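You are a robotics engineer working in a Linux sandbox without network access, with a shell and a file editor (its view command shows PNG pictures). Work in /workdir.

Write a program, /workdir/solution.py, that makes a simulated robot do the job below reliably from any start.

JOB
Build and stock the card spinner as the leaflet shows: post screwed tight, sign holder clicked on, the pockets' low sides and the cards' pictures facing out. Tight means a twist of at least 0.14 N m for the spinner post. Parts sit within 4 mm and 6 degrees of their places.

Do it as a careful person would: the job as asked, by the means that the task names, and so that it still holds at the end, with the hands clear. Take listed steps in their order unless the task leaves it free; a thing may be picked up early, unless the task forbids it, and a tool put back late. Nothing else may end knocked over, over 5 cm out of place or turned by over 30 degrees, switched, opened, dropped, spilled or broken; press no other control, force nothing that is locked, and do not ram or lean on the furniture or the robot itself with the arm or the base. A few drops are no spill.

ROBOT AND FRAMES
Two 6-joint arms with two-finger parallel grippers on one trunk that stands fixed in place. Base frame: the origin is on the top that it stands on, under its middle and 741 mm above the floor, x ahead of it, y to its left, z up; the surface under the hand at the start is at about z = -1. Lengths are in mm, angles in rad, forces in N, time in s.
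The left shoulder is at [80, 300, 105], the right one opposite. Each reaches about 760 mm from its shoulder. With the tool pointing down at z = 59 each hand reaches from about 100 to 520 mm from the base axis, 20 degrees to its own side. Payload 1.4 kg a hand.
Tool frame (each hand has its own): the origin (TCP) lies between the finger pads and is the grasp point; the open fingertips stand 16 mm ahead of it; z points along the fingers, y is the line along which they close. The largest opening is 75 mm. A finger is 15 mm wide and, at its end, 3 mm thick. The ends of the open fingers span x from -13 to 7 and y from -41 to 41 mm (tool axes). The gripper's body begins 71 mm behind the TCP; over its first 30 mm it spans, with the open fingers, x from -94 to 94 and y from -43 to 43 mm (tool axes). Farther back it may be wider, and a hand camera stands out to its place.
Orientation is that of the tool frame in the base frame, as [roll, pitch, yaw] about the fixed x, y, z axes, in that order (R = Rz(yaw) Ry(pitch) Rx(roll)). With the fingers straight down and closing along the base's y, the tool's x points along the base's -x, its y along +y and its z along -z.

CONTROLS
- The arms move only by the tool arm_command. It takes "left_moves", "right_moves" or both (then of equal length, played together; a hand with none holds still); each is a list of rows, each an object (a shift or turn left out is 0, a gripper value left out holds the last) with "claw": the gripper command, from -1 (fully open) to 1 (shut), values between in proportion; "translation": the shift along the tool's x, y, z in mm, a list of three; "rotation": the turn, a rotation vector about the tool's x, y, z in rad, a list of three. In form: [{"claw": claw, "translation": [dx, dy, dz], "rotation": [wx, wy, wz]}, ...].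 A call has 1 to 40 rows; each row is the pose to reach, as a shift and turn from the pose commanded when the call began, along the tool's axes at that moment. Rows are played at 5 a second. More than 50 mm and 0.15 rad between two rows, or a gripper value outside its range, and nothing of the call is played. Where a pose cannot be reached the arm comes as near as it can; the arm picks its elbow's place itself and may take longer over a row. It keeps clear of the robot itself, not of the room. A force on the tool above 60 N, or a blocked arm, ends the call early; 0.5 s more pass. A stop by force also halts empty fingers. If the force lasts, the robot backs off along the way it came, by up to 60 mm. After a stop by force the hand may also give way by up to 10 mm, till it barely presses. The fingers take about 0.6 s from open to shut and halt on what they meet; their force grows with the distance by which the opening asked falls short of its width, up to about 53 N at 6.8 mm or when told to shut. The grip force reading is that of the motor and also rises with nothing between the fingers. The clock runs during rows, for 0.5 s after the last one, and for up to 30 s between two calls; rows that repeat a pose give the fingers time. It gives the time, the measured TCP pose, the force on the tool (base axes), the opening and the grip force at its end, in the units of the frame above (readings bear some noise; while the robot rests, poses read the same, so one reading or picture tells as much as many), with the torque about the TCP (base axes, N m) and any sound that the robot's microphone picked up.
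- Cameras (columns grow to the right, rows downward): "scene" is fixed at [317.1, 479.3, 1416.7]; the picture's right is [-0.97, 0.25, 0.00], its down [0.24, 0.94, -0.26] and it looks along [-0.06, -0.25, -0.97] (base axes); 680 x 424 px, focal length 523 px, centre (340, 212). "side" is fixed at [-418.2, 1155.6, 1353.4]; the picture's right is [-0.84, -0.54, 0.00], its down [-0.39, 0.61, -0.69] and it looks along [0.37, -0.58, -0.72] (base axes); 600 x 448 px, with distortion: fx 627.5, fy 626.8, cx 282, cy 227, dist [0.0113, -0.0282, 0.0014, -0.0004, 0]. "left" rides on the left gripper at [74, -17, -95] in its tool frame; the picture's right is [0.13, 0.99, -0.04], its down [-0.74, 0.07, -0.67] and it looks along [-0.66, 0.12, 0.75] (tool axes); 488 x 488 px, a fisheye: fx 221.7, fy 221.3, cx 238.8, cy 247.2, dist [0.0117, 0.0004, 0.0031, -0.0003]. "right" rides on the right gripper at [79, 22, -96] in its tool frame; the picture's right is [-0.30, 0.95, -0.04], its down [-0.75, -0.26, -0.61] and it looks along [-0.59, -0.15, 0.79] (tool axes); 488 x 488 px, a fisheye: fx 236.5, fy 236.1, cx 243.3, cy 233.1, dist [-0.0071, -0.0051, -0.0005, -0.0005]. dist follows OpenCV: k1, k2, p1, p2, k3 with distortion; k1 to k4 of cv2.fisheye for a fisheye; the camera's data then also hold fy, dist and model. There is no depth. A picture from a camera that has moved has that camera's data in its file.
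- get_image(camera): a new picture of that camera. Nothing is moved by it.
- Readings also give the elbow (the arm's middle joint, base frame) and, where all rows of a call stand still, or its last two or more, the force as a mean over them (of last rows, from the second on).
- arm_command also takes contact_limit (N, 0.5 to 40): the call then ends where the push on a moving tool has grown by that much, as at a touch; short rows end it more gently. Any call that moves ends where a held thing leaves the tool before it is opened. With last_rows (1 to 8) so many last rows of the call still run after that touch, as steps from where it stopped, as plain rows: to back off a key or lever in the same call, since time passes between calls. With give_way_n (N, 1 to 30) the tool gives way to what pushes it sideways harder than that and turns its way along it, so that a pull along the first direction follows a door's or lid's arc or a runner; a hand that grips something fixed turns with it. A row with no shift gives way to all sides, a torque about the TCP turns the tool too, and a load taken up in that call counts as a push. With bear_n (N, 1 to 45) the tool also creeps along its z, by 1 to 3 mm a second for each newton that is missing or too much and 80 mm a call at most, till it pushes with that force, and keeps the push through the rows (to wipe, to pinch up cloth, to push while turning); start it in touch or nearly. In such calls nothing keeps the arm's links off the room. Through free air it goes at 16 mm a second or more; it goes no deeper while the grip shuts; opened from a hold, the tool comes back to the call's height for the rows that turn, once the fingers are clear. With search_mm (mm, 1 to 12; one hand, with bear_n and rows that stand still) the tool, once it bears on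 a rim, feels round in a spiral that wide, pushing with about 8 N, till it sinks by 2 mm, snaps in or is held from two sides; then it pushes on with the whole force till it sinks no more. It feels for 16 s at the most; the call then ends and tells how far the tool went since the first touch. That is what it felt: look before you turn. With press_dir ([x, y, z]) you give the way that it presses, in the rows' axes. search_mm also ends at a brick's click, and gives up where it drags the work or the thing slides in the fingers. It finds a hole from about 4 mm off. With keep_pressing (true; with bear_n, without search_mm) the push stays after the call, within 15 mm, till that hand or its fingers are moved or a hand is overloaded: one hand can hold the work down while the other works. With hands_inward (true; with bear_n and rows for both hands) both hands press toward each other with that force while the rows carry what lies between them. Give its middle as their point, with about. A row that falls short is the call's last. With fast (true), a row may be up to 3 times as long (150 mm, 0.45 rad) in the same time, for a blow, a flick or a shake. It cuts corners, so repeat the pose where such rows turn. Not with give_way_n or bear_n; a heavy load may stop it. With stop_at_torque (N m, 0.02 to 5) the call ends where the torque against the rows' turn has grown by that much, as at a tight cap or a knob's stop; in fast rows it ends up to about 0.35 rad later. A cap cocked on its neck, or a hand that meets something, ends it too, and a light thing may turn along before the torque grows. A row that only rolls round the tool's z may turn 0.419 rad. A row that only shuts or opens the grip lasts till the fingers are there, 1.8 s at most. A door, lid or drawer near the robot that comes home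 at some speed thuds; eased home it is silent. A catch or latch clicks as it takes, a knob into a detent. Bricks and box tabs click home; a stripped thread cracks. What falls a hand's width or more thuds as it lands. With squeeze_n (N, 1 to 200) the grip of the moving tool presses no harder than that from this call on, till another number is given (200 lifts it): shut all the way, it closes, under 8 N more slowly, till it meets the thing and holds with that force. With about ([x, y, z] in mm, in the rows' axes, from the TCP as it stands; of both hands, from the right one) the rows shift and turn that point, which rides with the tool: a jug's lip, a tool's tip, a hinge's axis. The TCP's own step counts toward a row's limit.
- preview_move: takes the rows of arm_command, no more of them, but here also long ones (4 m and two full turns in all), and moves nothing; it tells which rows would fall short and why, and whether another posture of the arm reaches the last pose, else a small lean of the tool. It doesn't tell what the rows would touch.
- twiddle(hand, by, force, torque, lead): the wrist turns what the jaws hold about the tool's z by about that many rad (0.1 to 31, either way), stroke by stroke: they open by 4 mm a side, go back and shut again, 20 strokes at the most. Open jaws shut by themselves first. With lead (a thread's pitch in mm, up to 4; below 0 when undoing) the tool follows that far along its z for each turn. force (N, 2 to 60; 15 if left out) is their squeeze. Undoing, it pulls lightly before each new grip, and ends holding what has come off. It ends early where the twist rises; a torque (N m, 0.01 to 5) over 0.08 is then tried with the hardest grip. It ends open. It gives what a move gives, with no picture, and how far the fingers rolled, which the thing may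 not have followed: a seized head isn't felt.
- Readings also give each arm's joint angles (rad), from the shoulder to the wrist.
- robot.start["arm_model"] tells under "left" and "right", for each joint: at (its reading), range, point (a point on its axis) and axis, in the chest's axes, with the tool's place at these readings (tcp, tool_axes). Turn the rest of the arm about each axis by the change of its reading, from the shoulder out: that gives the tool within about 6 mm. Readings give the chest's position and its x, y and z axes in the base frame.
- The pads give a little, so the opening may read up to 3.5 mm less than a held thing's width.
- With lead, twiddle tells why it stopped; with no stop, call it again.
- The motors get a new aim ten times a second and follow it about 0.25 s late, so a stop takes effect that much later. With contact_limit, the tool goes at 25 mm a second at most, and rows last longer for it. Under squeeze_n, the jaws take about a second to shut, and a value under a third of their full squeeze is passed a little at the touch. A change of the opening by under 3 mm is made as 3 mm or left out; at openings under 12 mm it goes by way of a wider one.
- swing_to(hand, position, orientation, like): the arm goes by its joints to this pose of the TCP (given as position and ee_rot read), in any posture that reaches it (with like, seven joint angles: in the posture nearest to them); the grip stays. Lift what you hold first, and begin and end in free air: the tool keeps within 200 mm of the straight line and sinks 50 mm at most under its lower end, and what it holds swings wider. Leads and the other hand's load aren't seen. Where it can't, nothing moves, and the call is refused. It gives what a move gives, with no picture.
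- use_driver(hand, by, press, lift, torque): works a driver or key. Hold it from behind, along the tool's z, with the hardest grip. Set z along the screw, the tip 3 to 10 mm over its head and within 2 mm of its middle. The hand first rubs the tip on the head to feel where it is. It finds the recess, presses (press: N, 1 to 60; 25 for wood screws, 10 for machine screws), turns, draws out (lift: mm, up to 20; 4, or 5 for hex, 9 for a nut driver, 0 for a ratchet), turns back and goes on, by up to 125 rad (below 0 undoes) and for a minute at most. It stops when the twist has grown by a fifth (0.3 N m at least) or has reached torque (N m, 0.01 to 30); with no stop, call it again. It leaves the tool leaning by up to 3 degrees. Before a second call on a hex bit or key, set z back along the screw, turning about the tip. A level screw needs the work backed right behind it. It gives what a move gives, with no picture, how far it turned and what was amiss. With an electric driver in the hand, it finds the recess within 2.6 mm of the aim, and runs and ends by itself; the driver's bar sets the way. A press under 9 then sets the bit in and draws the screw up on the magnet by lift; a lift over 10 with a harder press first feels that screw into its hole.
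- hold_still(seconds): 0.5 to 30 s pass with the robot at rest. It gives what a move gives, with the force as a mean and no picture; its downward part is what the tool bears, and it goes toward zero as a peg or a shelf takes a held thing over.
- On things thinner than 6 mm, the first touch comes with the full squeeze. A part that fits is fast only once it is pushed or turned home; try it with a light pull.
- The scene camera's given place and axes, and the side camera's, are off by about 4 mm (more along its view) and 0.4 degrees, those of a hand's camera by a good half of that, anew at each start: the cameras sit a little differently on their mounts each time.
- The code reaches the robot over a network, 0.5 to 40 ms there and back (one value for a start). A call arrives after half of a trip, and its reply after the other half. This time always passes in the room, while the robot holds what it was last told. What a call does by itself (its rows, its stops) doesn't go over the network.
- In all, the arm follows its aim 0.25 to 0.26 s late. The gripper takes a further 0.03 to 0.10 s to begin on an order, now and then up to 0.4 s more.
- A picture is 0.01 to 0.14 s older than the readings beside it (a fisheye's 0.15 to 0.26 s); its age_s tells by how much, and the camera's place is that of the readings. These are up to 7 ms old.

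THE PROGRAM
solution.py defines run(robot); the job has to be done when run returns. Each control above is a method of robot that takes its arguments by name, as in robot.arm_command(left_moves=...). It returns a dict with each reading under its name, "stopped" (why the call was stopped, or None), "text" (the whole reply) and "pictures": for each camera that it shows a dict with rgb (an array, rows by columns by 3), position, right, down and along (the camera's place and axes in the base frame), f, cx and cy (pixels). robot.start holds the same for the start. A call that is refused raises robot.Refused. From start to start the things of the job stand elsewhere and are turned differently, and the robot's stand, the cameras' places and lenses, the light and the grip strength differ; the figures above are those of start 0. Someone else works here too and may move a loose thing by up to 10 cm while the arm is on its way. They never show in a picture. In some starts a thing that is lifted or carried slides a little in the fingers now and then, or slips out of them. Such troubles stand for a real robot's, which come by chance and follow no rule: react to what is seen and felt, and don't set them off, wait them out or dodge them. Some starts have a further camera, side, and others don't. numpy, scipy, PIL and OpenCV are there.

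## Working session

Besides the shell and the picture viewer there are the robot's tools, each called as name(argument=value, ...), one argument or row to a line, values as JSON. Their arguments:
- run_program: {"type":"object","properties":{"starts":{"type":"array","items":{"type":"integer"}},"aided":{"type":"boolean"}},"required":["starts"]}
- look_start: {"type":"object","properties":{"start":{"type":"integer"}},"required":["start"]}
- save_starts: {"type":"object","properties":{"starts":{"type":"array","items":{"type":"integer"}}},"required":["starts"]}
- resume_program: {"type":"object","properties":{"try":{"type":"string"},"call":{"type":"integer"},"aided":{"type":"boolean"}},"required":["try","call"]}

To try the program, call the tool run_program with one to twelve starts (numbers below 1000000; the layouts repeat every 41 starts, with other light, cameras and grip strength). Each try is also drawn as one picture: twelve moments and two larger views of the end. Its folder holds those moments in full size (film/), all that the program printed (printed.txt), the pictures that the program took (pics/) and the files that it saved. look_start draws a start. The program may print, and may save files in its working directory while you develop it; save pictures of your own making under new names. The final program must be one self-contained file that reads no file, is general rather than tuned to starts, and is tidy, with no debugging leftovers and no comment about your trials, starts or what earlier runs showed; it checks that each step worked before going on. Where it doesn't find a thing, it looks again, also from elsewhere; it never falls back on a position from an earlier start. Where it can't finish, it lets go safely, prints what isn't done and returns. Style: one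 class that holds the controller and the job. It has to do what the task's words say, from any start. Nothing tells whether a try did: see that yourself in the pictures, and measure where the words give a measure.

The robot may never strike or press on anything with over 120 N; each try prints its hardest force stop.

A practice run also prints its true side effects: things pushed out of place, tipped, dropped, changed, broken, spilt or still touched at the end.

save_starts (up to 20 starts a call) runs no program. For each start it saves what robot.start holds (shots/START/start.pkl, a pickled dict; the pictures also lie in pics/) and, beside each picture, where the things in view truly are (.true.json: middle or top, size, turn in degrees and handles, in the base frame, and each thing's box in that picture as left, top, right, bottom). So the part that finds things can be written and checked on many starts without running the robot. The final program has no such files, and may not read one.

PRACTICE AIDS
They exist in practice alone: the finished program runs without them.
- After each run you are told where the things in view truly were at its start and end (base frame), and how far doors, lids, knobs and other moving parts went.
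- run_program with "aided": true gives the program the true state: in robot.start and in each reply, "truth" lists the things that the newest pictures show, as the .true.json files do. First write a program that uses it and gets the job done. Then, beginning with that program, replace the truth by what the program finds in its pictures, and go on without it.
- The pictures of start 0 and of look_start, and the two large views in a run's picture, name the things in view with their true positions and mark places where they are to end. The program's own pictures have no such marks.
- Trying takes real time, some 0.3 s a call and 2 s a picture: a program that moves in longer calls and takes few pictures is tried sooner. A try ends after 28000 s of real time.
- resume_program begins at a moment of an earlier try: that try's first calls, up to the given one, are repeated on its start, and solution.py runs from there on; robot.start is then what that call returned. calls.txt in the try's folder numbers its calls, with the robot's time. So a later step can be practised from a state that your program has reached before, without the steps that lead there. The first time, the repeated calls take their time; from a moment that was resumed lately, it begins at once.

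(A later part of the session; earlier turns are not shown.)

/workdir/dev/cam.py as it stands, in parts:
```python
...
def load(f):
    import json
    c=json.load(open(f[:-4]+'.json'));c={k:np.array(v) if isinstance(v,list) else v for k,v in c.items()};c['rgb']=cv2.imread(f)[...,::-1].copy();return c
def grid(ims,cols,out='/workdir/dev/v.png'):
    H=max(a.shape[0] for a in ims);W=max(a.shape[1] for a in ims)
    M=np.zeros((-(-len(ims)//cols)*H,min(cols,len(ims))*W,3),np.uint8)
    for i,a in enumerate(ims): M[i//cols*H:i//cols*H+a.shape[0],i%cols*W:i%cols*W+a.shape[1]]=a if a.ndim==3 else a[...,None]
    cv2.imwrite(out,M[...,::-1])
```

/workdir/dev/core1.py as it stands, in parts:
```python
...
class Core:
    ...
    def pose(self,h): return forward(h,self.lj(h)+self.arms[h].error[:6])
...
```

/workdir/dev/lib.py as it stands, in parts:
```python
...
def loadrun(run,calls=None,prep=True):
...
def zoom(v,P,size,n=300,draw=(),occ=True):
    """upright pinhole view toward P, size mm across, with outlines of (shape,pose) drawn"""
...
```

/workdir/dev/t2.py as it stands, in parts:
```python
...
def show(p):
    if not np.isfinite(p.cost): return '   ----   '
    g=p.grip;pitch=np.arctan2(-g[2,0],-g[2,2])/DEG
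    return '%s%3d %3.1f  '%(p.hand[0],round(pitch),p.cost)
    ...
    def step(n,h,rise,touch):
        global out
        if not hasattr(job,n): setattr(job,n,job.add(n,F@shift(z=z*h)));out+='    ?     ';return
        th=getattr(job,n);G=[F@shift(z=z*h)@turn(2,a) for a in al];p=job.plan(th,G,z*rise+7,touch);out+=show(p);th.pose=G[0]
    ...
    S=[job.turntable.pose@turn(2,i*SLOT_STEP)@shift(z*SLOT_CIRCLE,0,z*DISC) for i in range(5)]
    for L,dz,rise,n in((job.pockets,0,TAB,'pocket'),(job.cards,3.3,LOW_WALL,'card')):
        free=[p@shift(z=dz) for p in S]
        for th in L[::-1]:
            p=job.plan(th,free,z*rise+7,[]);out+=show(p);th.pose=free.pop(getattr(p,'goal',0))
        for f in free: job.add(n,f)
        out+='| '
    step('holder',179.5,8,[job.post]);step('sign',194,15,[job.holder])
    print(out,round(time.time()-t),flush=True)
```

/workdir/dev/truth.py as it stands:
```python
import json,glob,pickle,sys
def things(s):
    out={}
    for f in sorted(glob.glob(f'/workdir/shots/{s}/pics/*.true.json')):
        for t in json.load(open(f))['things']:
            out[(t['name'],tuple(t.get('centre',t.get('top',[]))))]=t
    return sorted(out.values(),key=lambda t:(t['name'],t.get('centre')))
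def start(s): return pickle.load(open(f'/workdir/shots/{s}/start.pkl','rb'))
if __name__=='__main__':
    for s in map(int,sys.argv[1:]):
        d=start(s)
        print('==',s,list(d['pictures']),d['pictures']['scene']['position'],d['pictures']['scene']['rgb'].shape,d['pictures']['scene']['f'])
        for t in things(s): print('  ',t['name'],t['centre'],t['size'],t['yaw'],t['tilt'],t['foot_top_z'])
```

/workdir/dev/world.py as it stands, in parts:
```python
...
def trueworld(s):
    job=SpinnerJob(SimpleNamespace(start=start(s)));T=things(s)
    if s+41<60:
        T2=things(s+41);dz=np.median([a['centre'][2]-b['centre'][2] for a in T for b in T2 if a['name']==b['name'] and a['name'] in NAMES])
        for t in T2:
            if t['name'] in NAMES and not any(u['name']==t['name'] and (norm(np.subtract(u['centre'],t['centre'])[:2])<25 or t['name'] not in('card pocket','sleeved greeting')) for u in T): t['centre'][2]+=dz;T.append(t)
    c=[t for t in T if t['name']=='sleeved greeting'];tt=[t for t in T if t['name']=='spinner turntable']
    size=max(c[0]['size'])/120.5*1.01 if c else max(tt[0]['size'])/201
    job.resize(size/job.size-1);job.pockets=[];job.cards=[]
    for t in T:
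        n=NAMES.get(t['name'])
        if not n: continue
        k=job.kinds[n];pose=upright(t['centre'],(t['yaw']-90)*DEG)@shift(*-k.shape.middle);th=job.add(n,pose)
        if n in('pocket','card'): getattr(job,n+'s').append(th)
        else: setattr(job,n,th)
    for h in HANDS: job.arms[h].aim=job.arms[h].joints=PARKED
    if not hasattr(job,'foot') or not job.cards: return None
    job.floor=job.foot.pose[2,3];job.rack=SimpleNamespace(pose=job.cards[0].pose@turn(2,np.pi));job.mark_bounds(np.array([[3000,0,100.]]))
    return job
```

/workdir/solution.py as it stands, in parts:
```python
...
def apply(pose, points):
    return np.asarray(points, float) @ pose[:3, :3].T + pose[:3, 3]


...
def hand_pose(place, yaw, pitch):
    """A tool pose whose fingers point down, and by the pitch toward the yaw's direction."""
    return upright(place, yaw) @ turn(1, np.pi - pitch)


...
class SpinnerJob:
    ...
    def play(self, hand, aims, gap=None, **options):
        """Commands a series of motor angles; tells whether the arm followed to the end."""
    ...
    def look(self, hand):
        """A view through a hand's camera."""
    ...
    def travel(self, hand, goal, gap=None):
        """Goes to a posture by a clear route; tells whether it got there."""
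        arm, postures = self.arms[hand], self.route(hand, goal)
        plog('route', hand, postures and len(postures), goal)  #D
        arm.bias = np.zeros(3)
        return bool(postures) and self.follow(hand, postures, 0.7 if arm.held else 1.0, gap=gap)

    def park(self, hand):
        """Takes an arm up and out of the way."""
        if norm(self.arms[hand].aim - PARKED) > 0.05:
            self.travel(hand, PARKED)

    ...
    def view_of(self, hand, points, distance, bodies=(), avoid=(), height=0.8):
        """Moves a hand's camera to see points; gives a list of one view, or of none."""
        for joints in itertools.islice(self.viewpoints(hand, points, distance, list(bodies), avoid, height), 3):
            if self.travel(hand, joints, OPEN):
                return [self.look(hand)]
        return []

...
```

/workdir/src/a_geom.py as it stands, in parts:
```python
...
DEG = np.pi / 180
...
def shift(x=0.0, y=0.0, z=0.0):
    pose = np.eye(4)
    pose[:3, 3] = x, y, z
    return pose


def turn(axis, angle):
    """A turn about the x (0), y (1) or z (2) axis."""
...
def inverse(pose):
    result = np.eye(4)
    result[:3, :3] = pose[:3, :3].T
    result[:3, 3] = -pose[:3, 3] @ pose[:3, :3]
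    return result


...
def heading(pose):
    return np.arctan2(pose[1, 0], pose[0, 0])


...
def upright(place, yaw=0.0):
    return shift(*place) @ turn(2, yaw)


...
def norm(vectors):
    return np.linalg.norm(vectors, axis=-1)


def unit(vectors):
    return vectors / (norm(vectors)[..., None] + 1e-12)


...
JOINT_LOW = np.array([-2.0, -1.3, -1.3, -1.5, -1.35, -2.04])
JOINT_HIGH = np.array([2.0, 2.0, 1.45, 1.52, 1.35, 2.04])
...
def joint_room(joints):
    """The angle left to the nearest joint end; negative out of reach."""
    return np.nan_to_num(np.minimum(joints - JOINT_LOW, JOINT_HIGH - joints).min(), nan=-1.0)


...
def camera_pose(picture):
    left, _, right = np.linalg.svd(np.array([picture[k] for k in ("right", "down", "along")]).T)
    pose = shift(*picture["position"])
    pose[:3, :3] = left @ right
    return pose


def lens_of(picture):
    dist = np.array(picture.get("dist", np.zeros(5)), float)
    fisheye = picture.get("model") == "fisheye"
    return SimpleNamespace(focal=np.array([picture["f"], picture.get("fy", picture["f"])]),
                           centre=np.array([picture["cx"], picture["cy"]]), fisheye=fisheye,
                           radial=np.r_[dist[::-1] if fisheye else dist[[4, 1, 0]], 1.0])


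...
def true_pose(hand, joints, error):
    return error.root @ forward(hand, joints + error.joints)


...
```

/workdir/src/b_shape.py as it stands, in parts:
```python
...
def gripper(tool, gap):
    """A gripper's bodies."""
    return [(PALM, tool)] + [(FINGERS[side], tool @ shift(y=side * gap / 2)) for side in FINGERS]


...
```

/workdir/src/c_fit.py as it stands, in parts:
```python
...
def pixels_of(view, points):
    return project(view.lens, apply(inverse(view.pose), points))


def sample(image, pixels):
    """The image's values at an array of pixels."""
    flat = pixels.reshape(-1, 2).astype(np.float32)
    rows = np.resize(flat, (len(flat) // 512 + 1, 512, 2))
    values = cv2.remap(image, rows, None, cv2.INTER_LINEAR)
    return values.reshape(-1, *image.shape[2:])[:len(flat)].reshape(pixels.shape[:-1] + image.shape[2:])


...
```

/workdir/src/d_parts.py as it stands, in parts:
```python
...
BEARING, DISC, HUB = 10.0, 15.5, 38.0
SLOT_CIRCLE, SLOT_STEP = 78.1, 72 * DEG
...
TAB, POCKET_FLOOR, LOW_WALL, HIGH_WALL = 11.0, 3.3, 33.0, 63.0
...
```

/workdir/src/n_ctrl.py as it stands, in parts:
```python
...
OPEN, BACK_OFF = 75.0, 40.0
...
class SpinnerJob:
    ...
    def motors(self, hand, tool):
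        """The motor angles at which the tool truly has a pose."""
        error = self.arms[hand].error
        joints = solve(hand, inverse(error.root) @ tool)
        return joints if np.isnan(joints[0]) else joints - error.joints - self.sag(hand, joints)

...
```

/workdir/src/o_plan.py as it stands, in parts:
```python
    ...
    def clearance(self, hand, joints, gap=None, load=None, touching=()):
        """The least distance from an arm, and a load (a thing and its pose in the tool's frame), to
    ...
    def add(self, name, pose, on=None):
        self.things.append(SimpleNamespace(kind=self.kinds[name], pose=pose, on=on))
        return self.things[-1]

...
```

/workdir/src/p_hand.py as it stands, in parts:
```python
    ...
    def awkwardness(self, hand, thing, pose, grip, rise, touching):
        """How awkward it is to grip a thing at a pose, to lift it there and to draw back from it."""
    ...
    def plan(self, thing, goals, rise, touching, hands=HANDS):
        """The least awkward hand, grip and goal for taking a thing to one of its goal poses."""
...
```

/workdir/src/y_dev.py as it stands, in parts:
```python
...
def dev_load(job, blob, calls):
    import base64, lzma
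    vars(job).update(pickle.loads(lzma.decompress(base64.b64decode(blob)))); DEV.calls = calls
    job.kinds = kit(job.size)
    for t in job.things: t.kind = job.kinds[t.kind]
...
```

```bash
cd /workdir/dev && cat > t3.py <<'E'
from world import *
out={}
for s in range(41):
    T=things(s);p=[t for t in T if t['name']=='card pocket'];c=[t for t in T if t['name']=='sleeved greeting'];f=[t for t in T if t['name']=='spinner foot']
    a=np.mean([t['centre'] for t in p],0);b=np.mean([t['centre'] for t in c],0);y=unit((a-b)[:2]);x=np.array([y[1],-y[0]]);size=norm((a-b)[:2])/113.3;fl=a[2]-43*size
    pic=start(s)['pictures']['scene'];v=SimpleNamespace(pose=camera_pose(pic),lens=lens_of(pic))
    X,Y=np.meshgrid(np.arange(-80,220,2.),np.arange(50,370,2.));P=np.dstack([a[:2]+X[...,None]*x+Y[...,None]*y,0*X+fl+8])
    im=sample(np.float32(pic['rgb']),pixels_of(v,P));w=np.log(im[...,2]+10)+np.log(im[...,0]+10)-np.log(im[...,1]+10)
    R=norm(np.dstack(np.mgrid[-40:41,-40:41]))*2;k1=(R<62*size)&(R>45*size);k2=(R>68*size)&(R<78*size)
    r=cv2.filter2D(w,-1,k1/k1.sum()-k2/k2.sum());r[(X<0)|(X>130)|(Y<130)|(Y>290)]=-9;i=np.unravel_index(r.argmax(),r.shape)
    out[s]=np.r_[P[i][:2],fl];print(s,X[i],Y[i],round(float(r[i]),2),(P[i]-f[0]['centre'])[:2].round() if f else '',end='; ')
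pickle.dump(out,open('feet.pkl','wb'))
E
python3 t3.py; python3 - <<'E'
s=open('world.py').read()
s=s.replace("    if not hasattr(job,'foot') or not job.cards: return None\n","    if not hasattr(job,'foot'): job.foot=job.add('foot',upright(pickle.load(open('/workdir/dev/feet.pkl','rb'))[s]))\n")
open('world.py','w').write(s)
s=open('t2.py').read()
a=s.index("    S=[job");b=s.index("    step('holder'")
s=s[:a]+'''    for L,dz,rise,n in((job.pockets,0,TAB,'pocket'),(job.cards,3.3,LOW_WALL,'card')):
        S=[job.turntable.pose@turn(2,a)@shift(z*SLOT_CIRCLE,0,z*DISC+dz) for a in np.arange(30)*12*DEG]
        for th in L:
            p=job.plan(th,S,z*rise+7,[]);out+=show(p);th.pose=shift(3000)
        out+='| '
    for f in S[::6]: job.add('card',f)
'''+s[b:]
open('t2.py','w').write(s)
E
echo; export OMP_NUM_THREADS=1 OPENBLAS_NUM_THREADS=1; python3 t2.py 0 > /tmp/a & python3 t2.py 1 > /tmp/b; wait; cat /tmp/a /tmp/b | sort -n | tr -s ' ' | sed 's/\([lr]\) /\1/g'
```

```text
0 52.0 232.0 0.52 [-1.  1.]; 1 70.0 214.0 0.82 ; 2 70.0 176.0 0.8 ; 3 62.0 250.0 0.65 [ 3. -3.]; 4 78.0 180.0 0.6 ; 5 54.0 170.0 0.83 ; 6 130.0 180.0 0.15 ; 7 50.0 150.0 0.87 [-15.  -8.]; 8 42.0 166.0 0.51 ; 9 42.0 162.0 0.74 ; 10 0.0 240.0 0.37 ; 11 64.0 212.0 0.76 [-1. -2.]; 12 70.0 142.0 0.59 ; 13 50.0 236.0 0.81 ; 14 10.0 180.0 0.91 ; 15 32.0 158.0 0.51 ; 16 18.0 200.0 0.83 ; 17 40.0 158.0 0.43 ; 18 66.0 192.0 0.77 ; 19 62.0 198.0 0.82 ; 20 4.0 156.0 0.98 ; 21 124.0 200.0 0.39 [51. 13.]; 22 30.0 202.0 0.98 ; 23 54.0 156.0 0.76 ; 24 84.0 244.0 0.9 ; 25 64.0 184.0 0.8 ; 26 30.0 226.0 0.69 ; 27 84.0 196.0 0.77 ; 28 44.0 222.0 0.82 ; 29 44.0 182.0 0.77 ; 30 22.0 224.0 0.91 [-8.  2.]; 31 82.0 174.0 0.74 ; 32 6.0 224.0 0.68 ; 33 98.0 190.0 0.59 [5. 1.]; 34 68.0 214.0 0.8 ; 35 66.0 218.0 0.9 ; 36 34.0 156.0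 0.58 ; 37 0.0 224.0 0.43 ; 38 30.0 228.0 0.68 ; 39 100.0 152.0 0.89 ; 40 86.0 210.0 0.72 ; 
 0 [379 178] l-24 1.7 l-8 0.1 l32 0.4 | l32 2.5 l32 2.5 l32 2.7 l32 3.1 l40 3.1 | l48 3.1 l40 3.1 l48 3.6 r40 3.8 r40 2.6 | l32 0.7 l32 2.3 7
 1 [417 142] l-24 0.9 l32 0.4 l40 0.6 | l32 2.6 l32 2.7 l32 3.0 l32 3.3 l40 3.4 | l32 3.2 l48 3.2 l48 3.7 r48 3.9 r48 2.0 | l24 1.5 ---- 6
 2 [401 124] l-24 0.8 l24 0.3 l40 0.6 | l24 2.2 l32 2.3 l32 2.5 l16 3.7 l32 4.5 | l40 2.8 l40 3.0 l40 3.3 r40 3.5 r40 2.2 | l32 0.9 l32 1.6 6
 3 [372 209] l-24 1.6 l-8 0.0 l24 0.2 | l40 2.5 l40 2.7 l40 2.5 l40 2.8 l40 2.4 | l32 2.6 l24 2.5 l32 2.9 l32 3.5 l48 2.0 | l32 0.5 l48 1.3 6
 4 [401 0] l32 0.8 l40 0.7 l40 0.8 | r-16 2.1 r-8 1.9 r-8 2.0 r-8 2.4 r-8 1.9 | r16 2.8 r24 2.5 r24 2.2 r24 2.4 r-24 1.3 | l32 1.2 l40 1.5 6
 5 [376 -93] r32 1.7 l40 1.1 r40 0.8 | r0 1.0 r0 1.0 r0 1.0 r0 1.0 r-16 0.8 | ---- ---- r16 2.9 r16 2.9 r-16 1.4 | r32 1.0 l48 2.6 5
 6 [390 331] l32 0.6 l-8 0.0 l24 0.3 | l56 5.3 l40 2.8 l40 2.8 l-16 2.1 l-24 0.4 | l16 1.0 l16 1.2 l16 1.4 l16 1.6 l40 0.7 | l32 0.4 l40 0.8 6
 7 [381 148] l-24 1.1 l-16 0.2 l32 0.4 | l16 2.2 l24 2.3 l32 2.4 l24 4.8 l24 5.2 | l40 2.5 l40 2.7 l48 3.2 l40 3.2 l40 1.9 | l32 0.7 l48 1.1 5
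 8 [322 218] l0 0.4 l0 0.0 l16 0.1 | l48 3.0 l48 3.0 l40 4.7 ---- ---- | l24 1.3 l24 1.5 l24 1.7 l24 1.9 l40 1.1 | l24 0.2 ---- 5
 9 [377 90] l32 1.1 l24 0.3 l32 0.6 | l32 2.5 l16 3.2 l16 3.4 l16 3.8 l24 4.4 | l48 3.0 r40 3.0 r24 3.1 r40 3.1 r-24 1.3 | l32 0.8 l48 1.2 6
10 [349 -41] r32 0.9 l40 0.7 r40 0.7 | r0 1.8 r-8 1.1 r-8 1.1 r-8 1.4 r-24 1.1 | r16 1.8 r16 1.8 r24 2.1 r24 2.6 r-24 1.4 | l40 1.9 l40 1.6 7
11 [387 182] l-16 2.1 l-8 0.1 l32 0.4 | l48 2.6 l48 3.6 l48 2.8 l16 4.2 l40 3.4 | l32 2.9 l32 3.0 l32 3.2 l48 4.0 l48 2.0 | l32 0.7 ---- 7
12 [341 245] l8 0.5 l0 0.0 l16 0.1 | l48 2.6 l48 3.1 l48 3.1 ---- ---- | l24 1.2 l24 1.4 l24 1.5 l24 1.8 l40 0.9 | l24 0.2 l32 0.5 5
13 [361 164] l0 0.5 l-8 0.0 l24 0.3 | l40 2.5 l40 2.3 l40 3.4 l40 2.9 l40 2.5 | l32 2.8 l32 2.7 l32 2.9 r32 3.4 r48 1.7 | l40 1.6 l32 1.1 7
14 [349 114] l0 1.5 l-8 0.1 l32 0.4 | l40 3.1 l48 3.1 l16 4.5 l16 4.8 l40 3.4 | l32 2.6 l32 2.8 r32 2.9 r32 2.9 r40 1.3 | l32 0.6 l32 1.2 6
15 [ 235 -384] r8 0.4 r0 0.0 r16 0.1 | ---- ---- ---- ---- r-24 1.1 | r16 0.9 r16 0.9 r16 1.1 r16 1.2 r32 0.5 | r24 0.3 r32 0.6 5
16 [422 270] l32 0.8 l32 0.4 l32 0.5 | l-8 1.2 l-8 1.2 l-8 1.2 l-8 1.3 l-24 1.2 | l24 1.9 l24 2.2 l24 2.6 l32 3.1 l-32 2.0 | l32 0.7 ---- 5
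17 [ 271 -360] r32 1.0 r-8 0.0 r16 0.2 | ---- r-24 2.6 r-8 1.3 r-8 1.2 r-16 0.4 | r16 1.3 r16 1.3 r16 1.3 r16 1.5 r32 0.6 | r24 0.4 r32 0.7 6
18 [392 123] l32 0.6 l24 0.2 l32 0.4 | l40 3.4 l40 2.7 l40 2.7 ---- ---- | l32 2.4 l32 2.6 l32 2.9 r32 3.0 r48 1.6 | l32 0.7 l40 1.3 7
19 [ 396 -117] r32 0.6 l40 1.3 r40 0.6 | r-8 1.5 r-8 1.1 r-16 1.6 r-8 1.8 r-24 0.5 | r16 1.7 r16 1.6 r24 1.5 r24 1.5 r-24 0.5 | r32 0.7 r40 2.0 7
20 [347 84] l32 0.7 l24 0.2 l32 0.4 | l40 2.9 l32 4.3 ---- ---- l-32 2.4 | r24 2.4 r24 2.4 r24 2.5 r24 2.5 r-24 1.1 | l32 0.6 ---- 6
21 [389 184] l32 0.7 l-8 0.2 l32 0.4 | l48 3.0 l40 3.0 l40 3.0 l16 3.8 l16 4.2 | l24 2.1 l24 2.2 l24 2.5 l24 2.7 l40 1.5 | l32 0.6 l32 1.6 6
22 [371 -59] l32 1.0 l40 0.8 r48 0.9 | r-8 1.1 r-8 1.1 r-8 1.9 r-8 1.1 r-8 0.8 | ---- r-8 4.7 r16 2.2 r16 2.1 r-24 1.1 | r32 1.3 l40 1.9 6
23 [397 96] l-24 0.6 l32 0.4 l40 0.6 | l24 2.8 l32 2.7 l32 3.1 ---- l24 6.1 | l32 3.0 l48 3.1 r32 3.2 r32 3.2 r48 1.6 | l32 0.9 l48 1.3 6
24 [327 130] l-24 1.1 l0 0.0 l24 0.2 | r-8 2.3 r-8 2.5 r-8 2.3 r-8 2.4 r-8 2.2 | r24 4.0 r24 2.8 r24 2.6 r24 2.5 r32 1.4 | l32 1.3 l-32 1.4 7
25 [ 405 -121] r32 0.8 l40 1.4 r40 0.7 | r-8 1.1 r-8 1.1 r-8 1.1 r-8 1.1 r-8 0.7 | r16 1.9 r16 1.7 r16 1.7 r16 1.8 r-24 0.7 | r32 1.0 r40 2.8 6
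26 [346 -7] l32 1.5 l32 0.5 l40 0.6 | r-8 1.1 r-8 1.1 r-8 1.1 r-8 1.1 r-8 0.9 | r16 2.1 r16 1.9 r16 1.9 r16 2.0 r-24 0.9 | l32 1.0 ---- 7
27 [383 52] l32 0.6 l32 0.5 l40 0.6 | r-16 2.0 r-8 2.0 r-8 2.1 r-8 2.4 r-8 2.2 | r24 2.5 r24 2.4 r24 2.4 r24 4.3 r-16 2.5 | l32 0.9 l40 1.1 7
28 [381 -26] r32 0.9 l40 0.8 r40 0.7 | r-8 1.2 r-8 1.2 r-8 1.2 r-8 1.3 r-24 1.3 | r16 2.0 r16 2.1 r24 2.4 r24 2.8 r-24 1.7 | r32 1.1 ---- 7
29 [400 -84] r32 0.6 l40 1.2 r40 0.7 | r-8 1.4 r-8 1.1 r-8 1.8 r-8 1.5 r-24 1.0 | r16 1.5 r16 1.6 r16 1.9 r24 2.2 r-24 1.1 | r32 0.8 l40 1.9 7
30 [353 177] l0 0.5 l-16 0.1 l24 0.2 | l40 2.8 l40 2.8 l40 2.8 l40 2.9 l40 2.6 | l32 2.4 l24 2.4 l24 2.6 l32 3.1 r40 1.7 | l32 0.5 ---- 6
31 [353 245] l-16 1.9 l0 0.0 l24 0.2 | l16 2.0 l16 2.0 l16 2.1 l16 2.5 l16 2.8 | l24 1.9 l24 2.1 l24 2.3 l24 2.5 l40 1.2 | l32 0.5 ---- 5
32 [300 305] l-24 0.9 l0 0.0 l24 0.2 | l16 2.1 l16 2.0 l16 2.1 l24 2.1 l-24 0.7 | l24 1.9 l24 2.0 l24 2.3 l24 2.5 l40 1.3 | l40 1.3 l40 0.7 6
33 [355 232] l-8 0.6 l0 0.0 l16 0.1 | l48 2.6 l48 2.7 l40 2.9 l48 3.1 ---- | l24 1.6 l24 1.7 l16 1.9 l24 2.1 l48 1.1 | l16 1.0 l24 1.2 6
34 [387 23] l32 1.1 l32 0.5 l40 0.7 | r-8 1.5 r-8 1.7 r-8 1.5 r-8 1.7 r-8 1.6 | r16 3.8 r16 2.8 r24 2.6 r24 2.5 r-24 1.6 | l32 1.0 l40 1.3 6
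35 [414 -50] r32 0.9 l40 1.3 r40 0.7 | r-8 1.3 r-8 1.3 r-8 1.3 r-8 1.6 r-24 1.1 | r24 2.2 r24 2.3 r40 2.4 r32 3.1 r-24 1.7 | r32 1.1 l40 1.9 7
36 [248 330] l8 0.7 l0 0.0 l16 0.2 | ---- l16 4.9 l-16 2.7 l-8 1.8 l-16 0.6 | l16 1.1 l16 1.1 l16 1.1 l16 1.2 l32 0.5 | l32 0.5 ---- 4
37 [329 -78] r32 0.6 l40 0.8 r40 0.6 | r-8 1.4 r-8 1.3 r-8 1.4 r-8 1.4 r-24 0.7 | r16 1.1 r16 1.2 r16 1.2 r24 1.6 r-24 0.8 | r-24 1.9 l40 2.0 8
38 [316 203] l8 1.5 l0 0.0 l16 0.1 | l40 2.7 l40 2.8 l40 2.7 l40 2.7 l40 2.3 | l24 2.2 l24 2.3 l24 2.5 l32 2.9 l40 1.7 | l40 1.6 l24 1.2 7
39 [346 36] l-24 1.7 l-24 0.4 l40 0.6 | r-8 1.5 r-8 1.5 r-8 1.5 r0 2.6 r0 1.9 | l48 3.6 r16 3.5 r24 2.8 r24 2.7 r-24 0.9 | l32 1.0 ---- 7
40 [247 396] l8 0.5 l0 0.0 l16 0.1 | ---- ---- l40 3.6 l-16 2.1 l-24 0.4 | l16 1.0 l16 1.0 l16 1.0 l16 1.0 l24 0.3 | l24 0.3 ---- 4
```

```bash
cd /workdir/dev && cat > t3.py <<'E'
from world import *
def why(job,hand,th,pose,g,rise,touch):
    tool=pose@g;Q=[job.motors(hand,e) for e in (shift(z=rise)@tool,tool,tool@shift(z=-BACK_OFF))]
    for k,q in enumerate(Q):
        if joint_room(q)<.03: return ('far' if np.isnan(q[0]) else 'q%d'%(1+np.argmin(np.minimum(q-JOINT_LOW,JOINT_HIGH-q))))+'^_<'[k]
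    G=[(job.clearance(hand,q,th.kind.opening,touching=touch),job.why) for q in Q];g,w=min(G)
    return '%s%d'%('fzpcos'[w] if w<6 else 'T',g)
def built(s):
    job=trueworld(s);z=job.size;F=upright(job.foot.pose[:3,3])
    for n,h in(('bearing',20),('turntable',30),('post',72)): getattr(job,n).pose=F@shift(z=z*h)
    return job,F,z
if __name__=='__main__':
  for s,h,i in((15,'right',0),(15,'right',2),(40,'left',0),(8,'left',3),(20,'left',2)):
    job,F,z=built(s);th=job.pockets[i];print(s,i,th.pose[:3,3],z)
    R=[why(job,h,th,th.pose,g,25,[th]) for g in th.kind.grips]
    for k in range(0,len(R),14):
        if any(r[0]!='q' for r in R[k:k+14]): print('  ',k//14,*R[k:k+14])
  for s in (1,8,11,16,20,26,36):
    job,F,z=built(s);th=job.sign;job.holder.pose=F@shift(z=180*z);h='left'
    for i,c in enumerate(job.cards): c.pose=F@turn(2,i*SLOT_STEP)@shift(78*z,0,49*z)
    print(s,th.pose[:3,3],round(heading(th.pose)/DEG),F[:2,3])
    for a in(0,np.pi): print('  ',*[why(job,h,th,th.pose@turn(2,a),g,25,[th]) for g in th.kind.grips])
    print('  goal',*['%.1f'%min(job.awkwardness(h,th,F@shift(z=194*z)@turn(2,a),g,22,[job.holder]) for a in np.arange(24)*15*DEG) for g in th.kind.grips])
E
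python3 t3.py
```

```text
15 0 [  83.   -510.      5.68] 0.8968464730290456
   1 q4^ q4^ q4< T-17 T-13 T-3 T-3 s3 s-10 s-25 s-39 s-42 s-29 s-27
   3 q4^ q4^ q4< T-17 T-13 T-3 T-3 T-3 T-1 s-15 s-29 s-33 s-23 s-18
   5 q4^ q4^ q4< T-17 T-13 T-1 s7 s-9 s-22 s-32 s-46 s-46 s-32 s-33
15 2 [ 164.   -529.      5.68] 0.8968464730290456
   1 q4^ q4^ q4< T-16 T-13 T-6 T-4 T4 T-1 T-7 T-7 T-11 T-12 T-30
   3 q4^ q4^ q4^ T-16 T-13 T-6 T-6 T-6 T-1 T0 T-5 T-7 T-12 T-30
   4 T-36 T-19 q6^ q6^ q6^ q6^ q6^ q6^ q6^ q6^ q6^ q6^ q6^ q6^
   5 q4^ q4^ q4< T-16 T-13 T-1 T8 T-1 T-7 T-5 T-7 T-12 T-17 T-30
40 0 [146.   147.    11.03] 0.9219917012448132
   1 q4^ q4^ q4< T-13 T-13 T-3 s-7 s-26 s-44 s-57 s-62 s-64 q2^ q2^
   3 q4^ q4^ q4< T-13 T-13 T-3 T1 s-13 s-30 s-42 s-63 s-70 q2< q2^
   5 q4^ q4^ q4< T-13 T-13 s-13 s-17 s-36 s-55 s-69 s-69 s-68 q2^ q2^
8 3 [323.    54.    14.12] 0.8800829875518672
   0 far^ q4^ q4^ q4^ q4< T-12 T-4 T4 T-1 T-11 T-16 T-15 T-22 T-29
   1 q6^ q6^ q6^ q6^ q6^ q6^ q6^ q6^ q6^ q6^ q6^ q4^ far^ far^
   2 q4^ q4^ q4^ q4^ T-12 T0 T7 T0 T-13 T-15 T-18 T-23 T-23 T-37
   3 q6^ q6^ q6^ q6^ q6^ q6^ q6^ q6^ q6^ q6^ q6^ q6^ q4^ far^
   4 far^ far^ q4^ q4^ q4< T-12 T-12 T-9 T-1 T0 T-8 T-13 T-16 T-29
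   5 q6^ q6^ q6^ q6^ q6^ q6^ q6^ q6^ q6^ q6^ q6^ far^ far^ far^
20 2 [309.   -67.    15.59] 0.9387551867219918
   0 q6^ q6^ q6^ q6^ q6^ q6^ q6^ q6^ far^ far^ far^ far^ far^ far^
   1 far^ far^ far^ far^ far^ q4^ T-1 T2 T-13 T-24 T-22 T-17 T-25 T-31
   2 q6^ q6^ q6^ q6^ q6^ q6^ q6^ q6^ far^ far^ far^ far^ far^ far^
   3 far^ far^ far^ far^ far^ far^ q4< T-5 T0 T-9 T-19 T-25 T-25 T-34
   4 q6^ q6^ q6^ q6^ q6^ q6^ q6^ q6^ q4^ far^ far^ far^ far^ far^
   5 far^ far^ far^ far^ far^ q4^ T5 T-12 T-25 T-21 T-25 T-25 T-32 T-38
1 [445.   297.     5.85] 161 [417.69 142.32]
   T-33 T-34 T-27 T-33 T-19 T-21 T-9 T3 q4< q4^ q4^ q4^ q4^ q4^
   q4^ q4^ q4^ q4< T-12 T-20 T-6 T-22 T-13 T-24 T-21 T-23 T-34 T-31
  goal 1.0 inf inf inf inf inf inf inf inf 0.9 0.6 0.2 0.0 0.0
8 [352.   454.     7.28] -3 [322.26 218.57]
   q4^ q4^ q4< f59 f66 T53 T33 T15 T0 T-12 T-22 T-20 T-24 f-26
   T-23 T-8 T9 T28 T42 T57 q6^ q6^ q6^ q6^ q6^ q6^ q6^ q6^
  goal 0.6 inf inf inf inf inf inf inf 0.6 0.0 0.0 0.0 0.0 0.0
11 [360.   339.     7.64] -8 [387. 182.]
   q4^ T32 T13 T-1 T-9 T-11 T-17 T-23 T-22 T-18 T-19 T-28 T-44 q6<
   T-45 T-45 T-34 T-33 T-19 T-22 T-16 T-3 q6< q6^ q6^ q6^ q6^ q6^
  goal 0.7 inf inf inf inf inf inf inf inf 0.6 0.3 0.0 0.0 0.0
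16 [465.   403.     8.11] -170 [422.79 270.11]
   T-38 T-32 T-22 T-34 T-27 T-18 T-17 T-14 q4< q4^ q4^ q4^ q4^ q4^
   q4^ q4^ q4< T-3 T-11 T-13 T-24 T-22 T-20 T-19 q4< q4< q4^ q4^
  goal 0.8 inf inf inf inf inf inf inf inf 0.7 0.4 0.1 0.0 0.0
20 [455.   249.     8.43] -13 [347.02  84.45]
   q4^ q4< f48 T40 T22 T5 T-8 T-21 T-18 T-14 T-19 q4< q4< q4^
   T-45 T-29 T-18 T-14 T0 T13 T26 T39 T53 q4< q4^ q4^ q4^ q4^
  goal 0.8 inf inf inf inf inf inf inf inf 0.6 0.3 0.0 0.0 0.0
26 [374.   119.     3.43] -34 [346.81  -7.82]
   q4< T14 T6 T1 T-6 T-17 T-19 T-18 T-18 T-18 T-23 T-48 q6< q6^
   T-33 T-34 T-50 T-34 T-31 T-23 T-17 T-15 T-14 T0 q4< q6^ q6^ q6^
  goal inf inf inf inf inf inf inf inf inf 0.9 0.6 0.3 0.0 0.0
36 [225.   562.     1.17] 11 [248.23 330.46]
   q4^ q4^ q4^ T24 T20 T15 T13 T-2 T-16 T-22 T-19 T-24 T-22 T-28
   q6^ q6^ q6^ q6^ q6^ q6^ q6^ q6^ q6^ q6^ q6^ q6^ q6^ q6^
  goal inf inf inf inf inf inf inf inf inf 0.5 0.0 0.0 0.0 0.8
```

```bash
cd /workdir && cat > dev/embed.py <<'E'
import sys,pickle,lzma,base64,glob,re
run=glob.glob('/workdir/runs/'+sys.argv[1])[0];tag=sys.argv[2]
d=pickle.load(open(f'{run}/state_{tag}.pkl','rb'))
import numpy as np
from scipy.spatial import KDTree
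d.pop('kinds')
for t in d['things']: t.kind=t.kind.name
d['clutter']=KDTree(np.unique((d['clutter'].data/8).round(),axis=0)*8)
call=[int(l.split()[2]) for l in open(run+'/trace.txt') if l.startswith('STATE '+tag+' ')][-1]
open('/workdir/exp/blob.py','w').write('def restore(job): dev_load(job, %r, %d)\n'%(base64.b64encode(lzma.compress(pickle.dumps(d))),call))
print(run.split('/')[-1],'call',call)
E
cat > build.sh <<'E'
#!/bin/bash
# build.sh experiment.py [run state] -> dev build ; build.sh -> final build
cd /workdir
if [ -n "$2" ]; then python3 dev/embed.py $2 $3; else echo > exp/blob.py; fi
if [ -n "$1" ]; then cat src/[a-w]_*.py src/y_dev.py exp/blob.py "$1" > solution.py; else cat src/[a-x]_*.py | grep -v '#D$' > solution.py; fi
python3 -m py_compile solution.py
E
cat > exp/e3.py <<'E'
def experiment(job):
    restore(job)
    T = hand_pose([300, -40, 190], 0.0, 0.5)
    job.travel('right', job.motors('right', T), 20)
    for hand, gap in (('left', 20),):
        V = []
        for k in range(4):
            V += job.view_of('left', apply(job.tool('right'), [[0, 80, -80]]), 130, avoid=[v.pose[:3, 3] for v in V], height=0.2)
    job.play('right', [job.arms['right'].aim] * 4, 75); job.look('left')
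    job.park('right'); job.view_of('left', np.array([[560, 270, 120.]]), 200, height=0.3)
E
./build.sh exp/e3.py 011_start0 survey
```

```text
011_start0 call 76
```

resume_program(
  try="011_start0",
  call=76,
)

```text
start 0: the program ran to its end; ended at 162 s after 14 calls; force stops 0; side effects: none; picture: runs/012_start0/film.png
truly, at the start (base frame, mm): thrust bearing middle [223.0, 329.0, 13.0], turned -27.0 degrees; spinner turntable middle [300.0, 475.0, 27.0], turned 118.0 degrees; oval sign middle [396.0, 327.0, 40.0], turned 86.0 degrees; card pocket middle [241.0, -55.0, 42.0], turned 90.0 degrees; sleeved greeting middle [245.0, -168.0, 75.0], turned -90.0 degrees; card pocket middle [287.0, -55.0, 42.0], turned 90.0 degrees; sleeved greeting middle [291.0, -168.0, 75.0], turned -90.0 degrees; card pocket middle [334.0, -55.0, 42.0], turned 90.0 degrees; sleeved greeting middle [338.0, -168.0, 75.0], turned -90.0 degrees; card pocket middle [380.0, -55.0, 42.0], turned 89.0 degrees; sleeved greeting middle [384.0, -168.0, 75.0], turned -90.0 degrees; card pocket middle [427.0, -55.0, 42.0], turned 90.0 degrees; sleeved greeting middle [431.0, -168.0, 75.0], turned -90.0 degrees; spinner post middle [331.0, 315.0, 66.0], turned 41.0 degrees; sign holder middle [279.0, 331.0, 22.0], turned 70.0 degrees; spinner foot middle [379.0, 178.0, 42.0], turned -99.0 degrees
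truly, at the end (base frame, mm): thrust bearing middle [223.0, 329.0, 13.0], turned -27.0 degrees; spinner turntable middle [300.0, 475.0, 27.0], turned 118.0 degrees; oval sign middle [396.0, 327.0, 40.0], turned 86.0 degrees; card pocket middle [241.0, -55.0, 42.0], turned 90.0 degrees; sleeved greeting middle [245.0, -168.0, 75.0], turned -90.0 degrees; card pocket middle [287.0, -55.0, 42.0], turned 90.0 degrees; sleeved greeting middle [291.0, -168.0, 75.0], turned -90.0 degrees; card pocket middle [334.0, -55.0, 42.0], turned 90.0 degrees; sleeved greeting middle [338.0, -168.0, 75.0], turned -90.0 degrees; card pocket middle [380.0, -55.0, 42.0], turned 89.0 degrees; sleeved greeting middle [384.0, -168.0, 75.0], turned -90.0 degrees; card pocket middle [427.0, -55.0, 42.0], turned 90.0 degrees; sleeved greeting middle [431.0, -168.0, 75.0], turned -90.0 degrees; spinner post middle [331.0, 315.0, 66.0], turned 41.0 degrees; sign holder middle [279.0, 331.0, 22.0], turned 70.0 degrees; card spinner leaflet middle [601.0, 189.0, 131.0], turned -85.0 degrees
```

```bash
cd /workdir/dev && cat > t4.py <<'E'
from lib import *
d=loadrun('012_start0');job=d['job'];V=d['views'];ims=[]
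for v in V[:-1]:
    T=true_pose('right',v.stance['right'][0],d['err']['right']);e=apply(inverse(T),v.pose[:3,3]);print(e)
    im=zoom(v,apply(T,[0,0,-80]),300,400,draw=gripper(T,v.stance['right'][1]),occ=False);ims.append(im)
ims.append(zoom(V[-1],[601,189,131],380,400))
grid(ims,3)
E
rm -f v.png; python3 t4.py
```

```text
[ 119.64  167.73 -186.82]
[ -60.78  302.82 -105.21]
[  50.3   270.75 -187.55]
[  63.08  204.5  -159.57]
[  63.04  203.63 -160.34]
```

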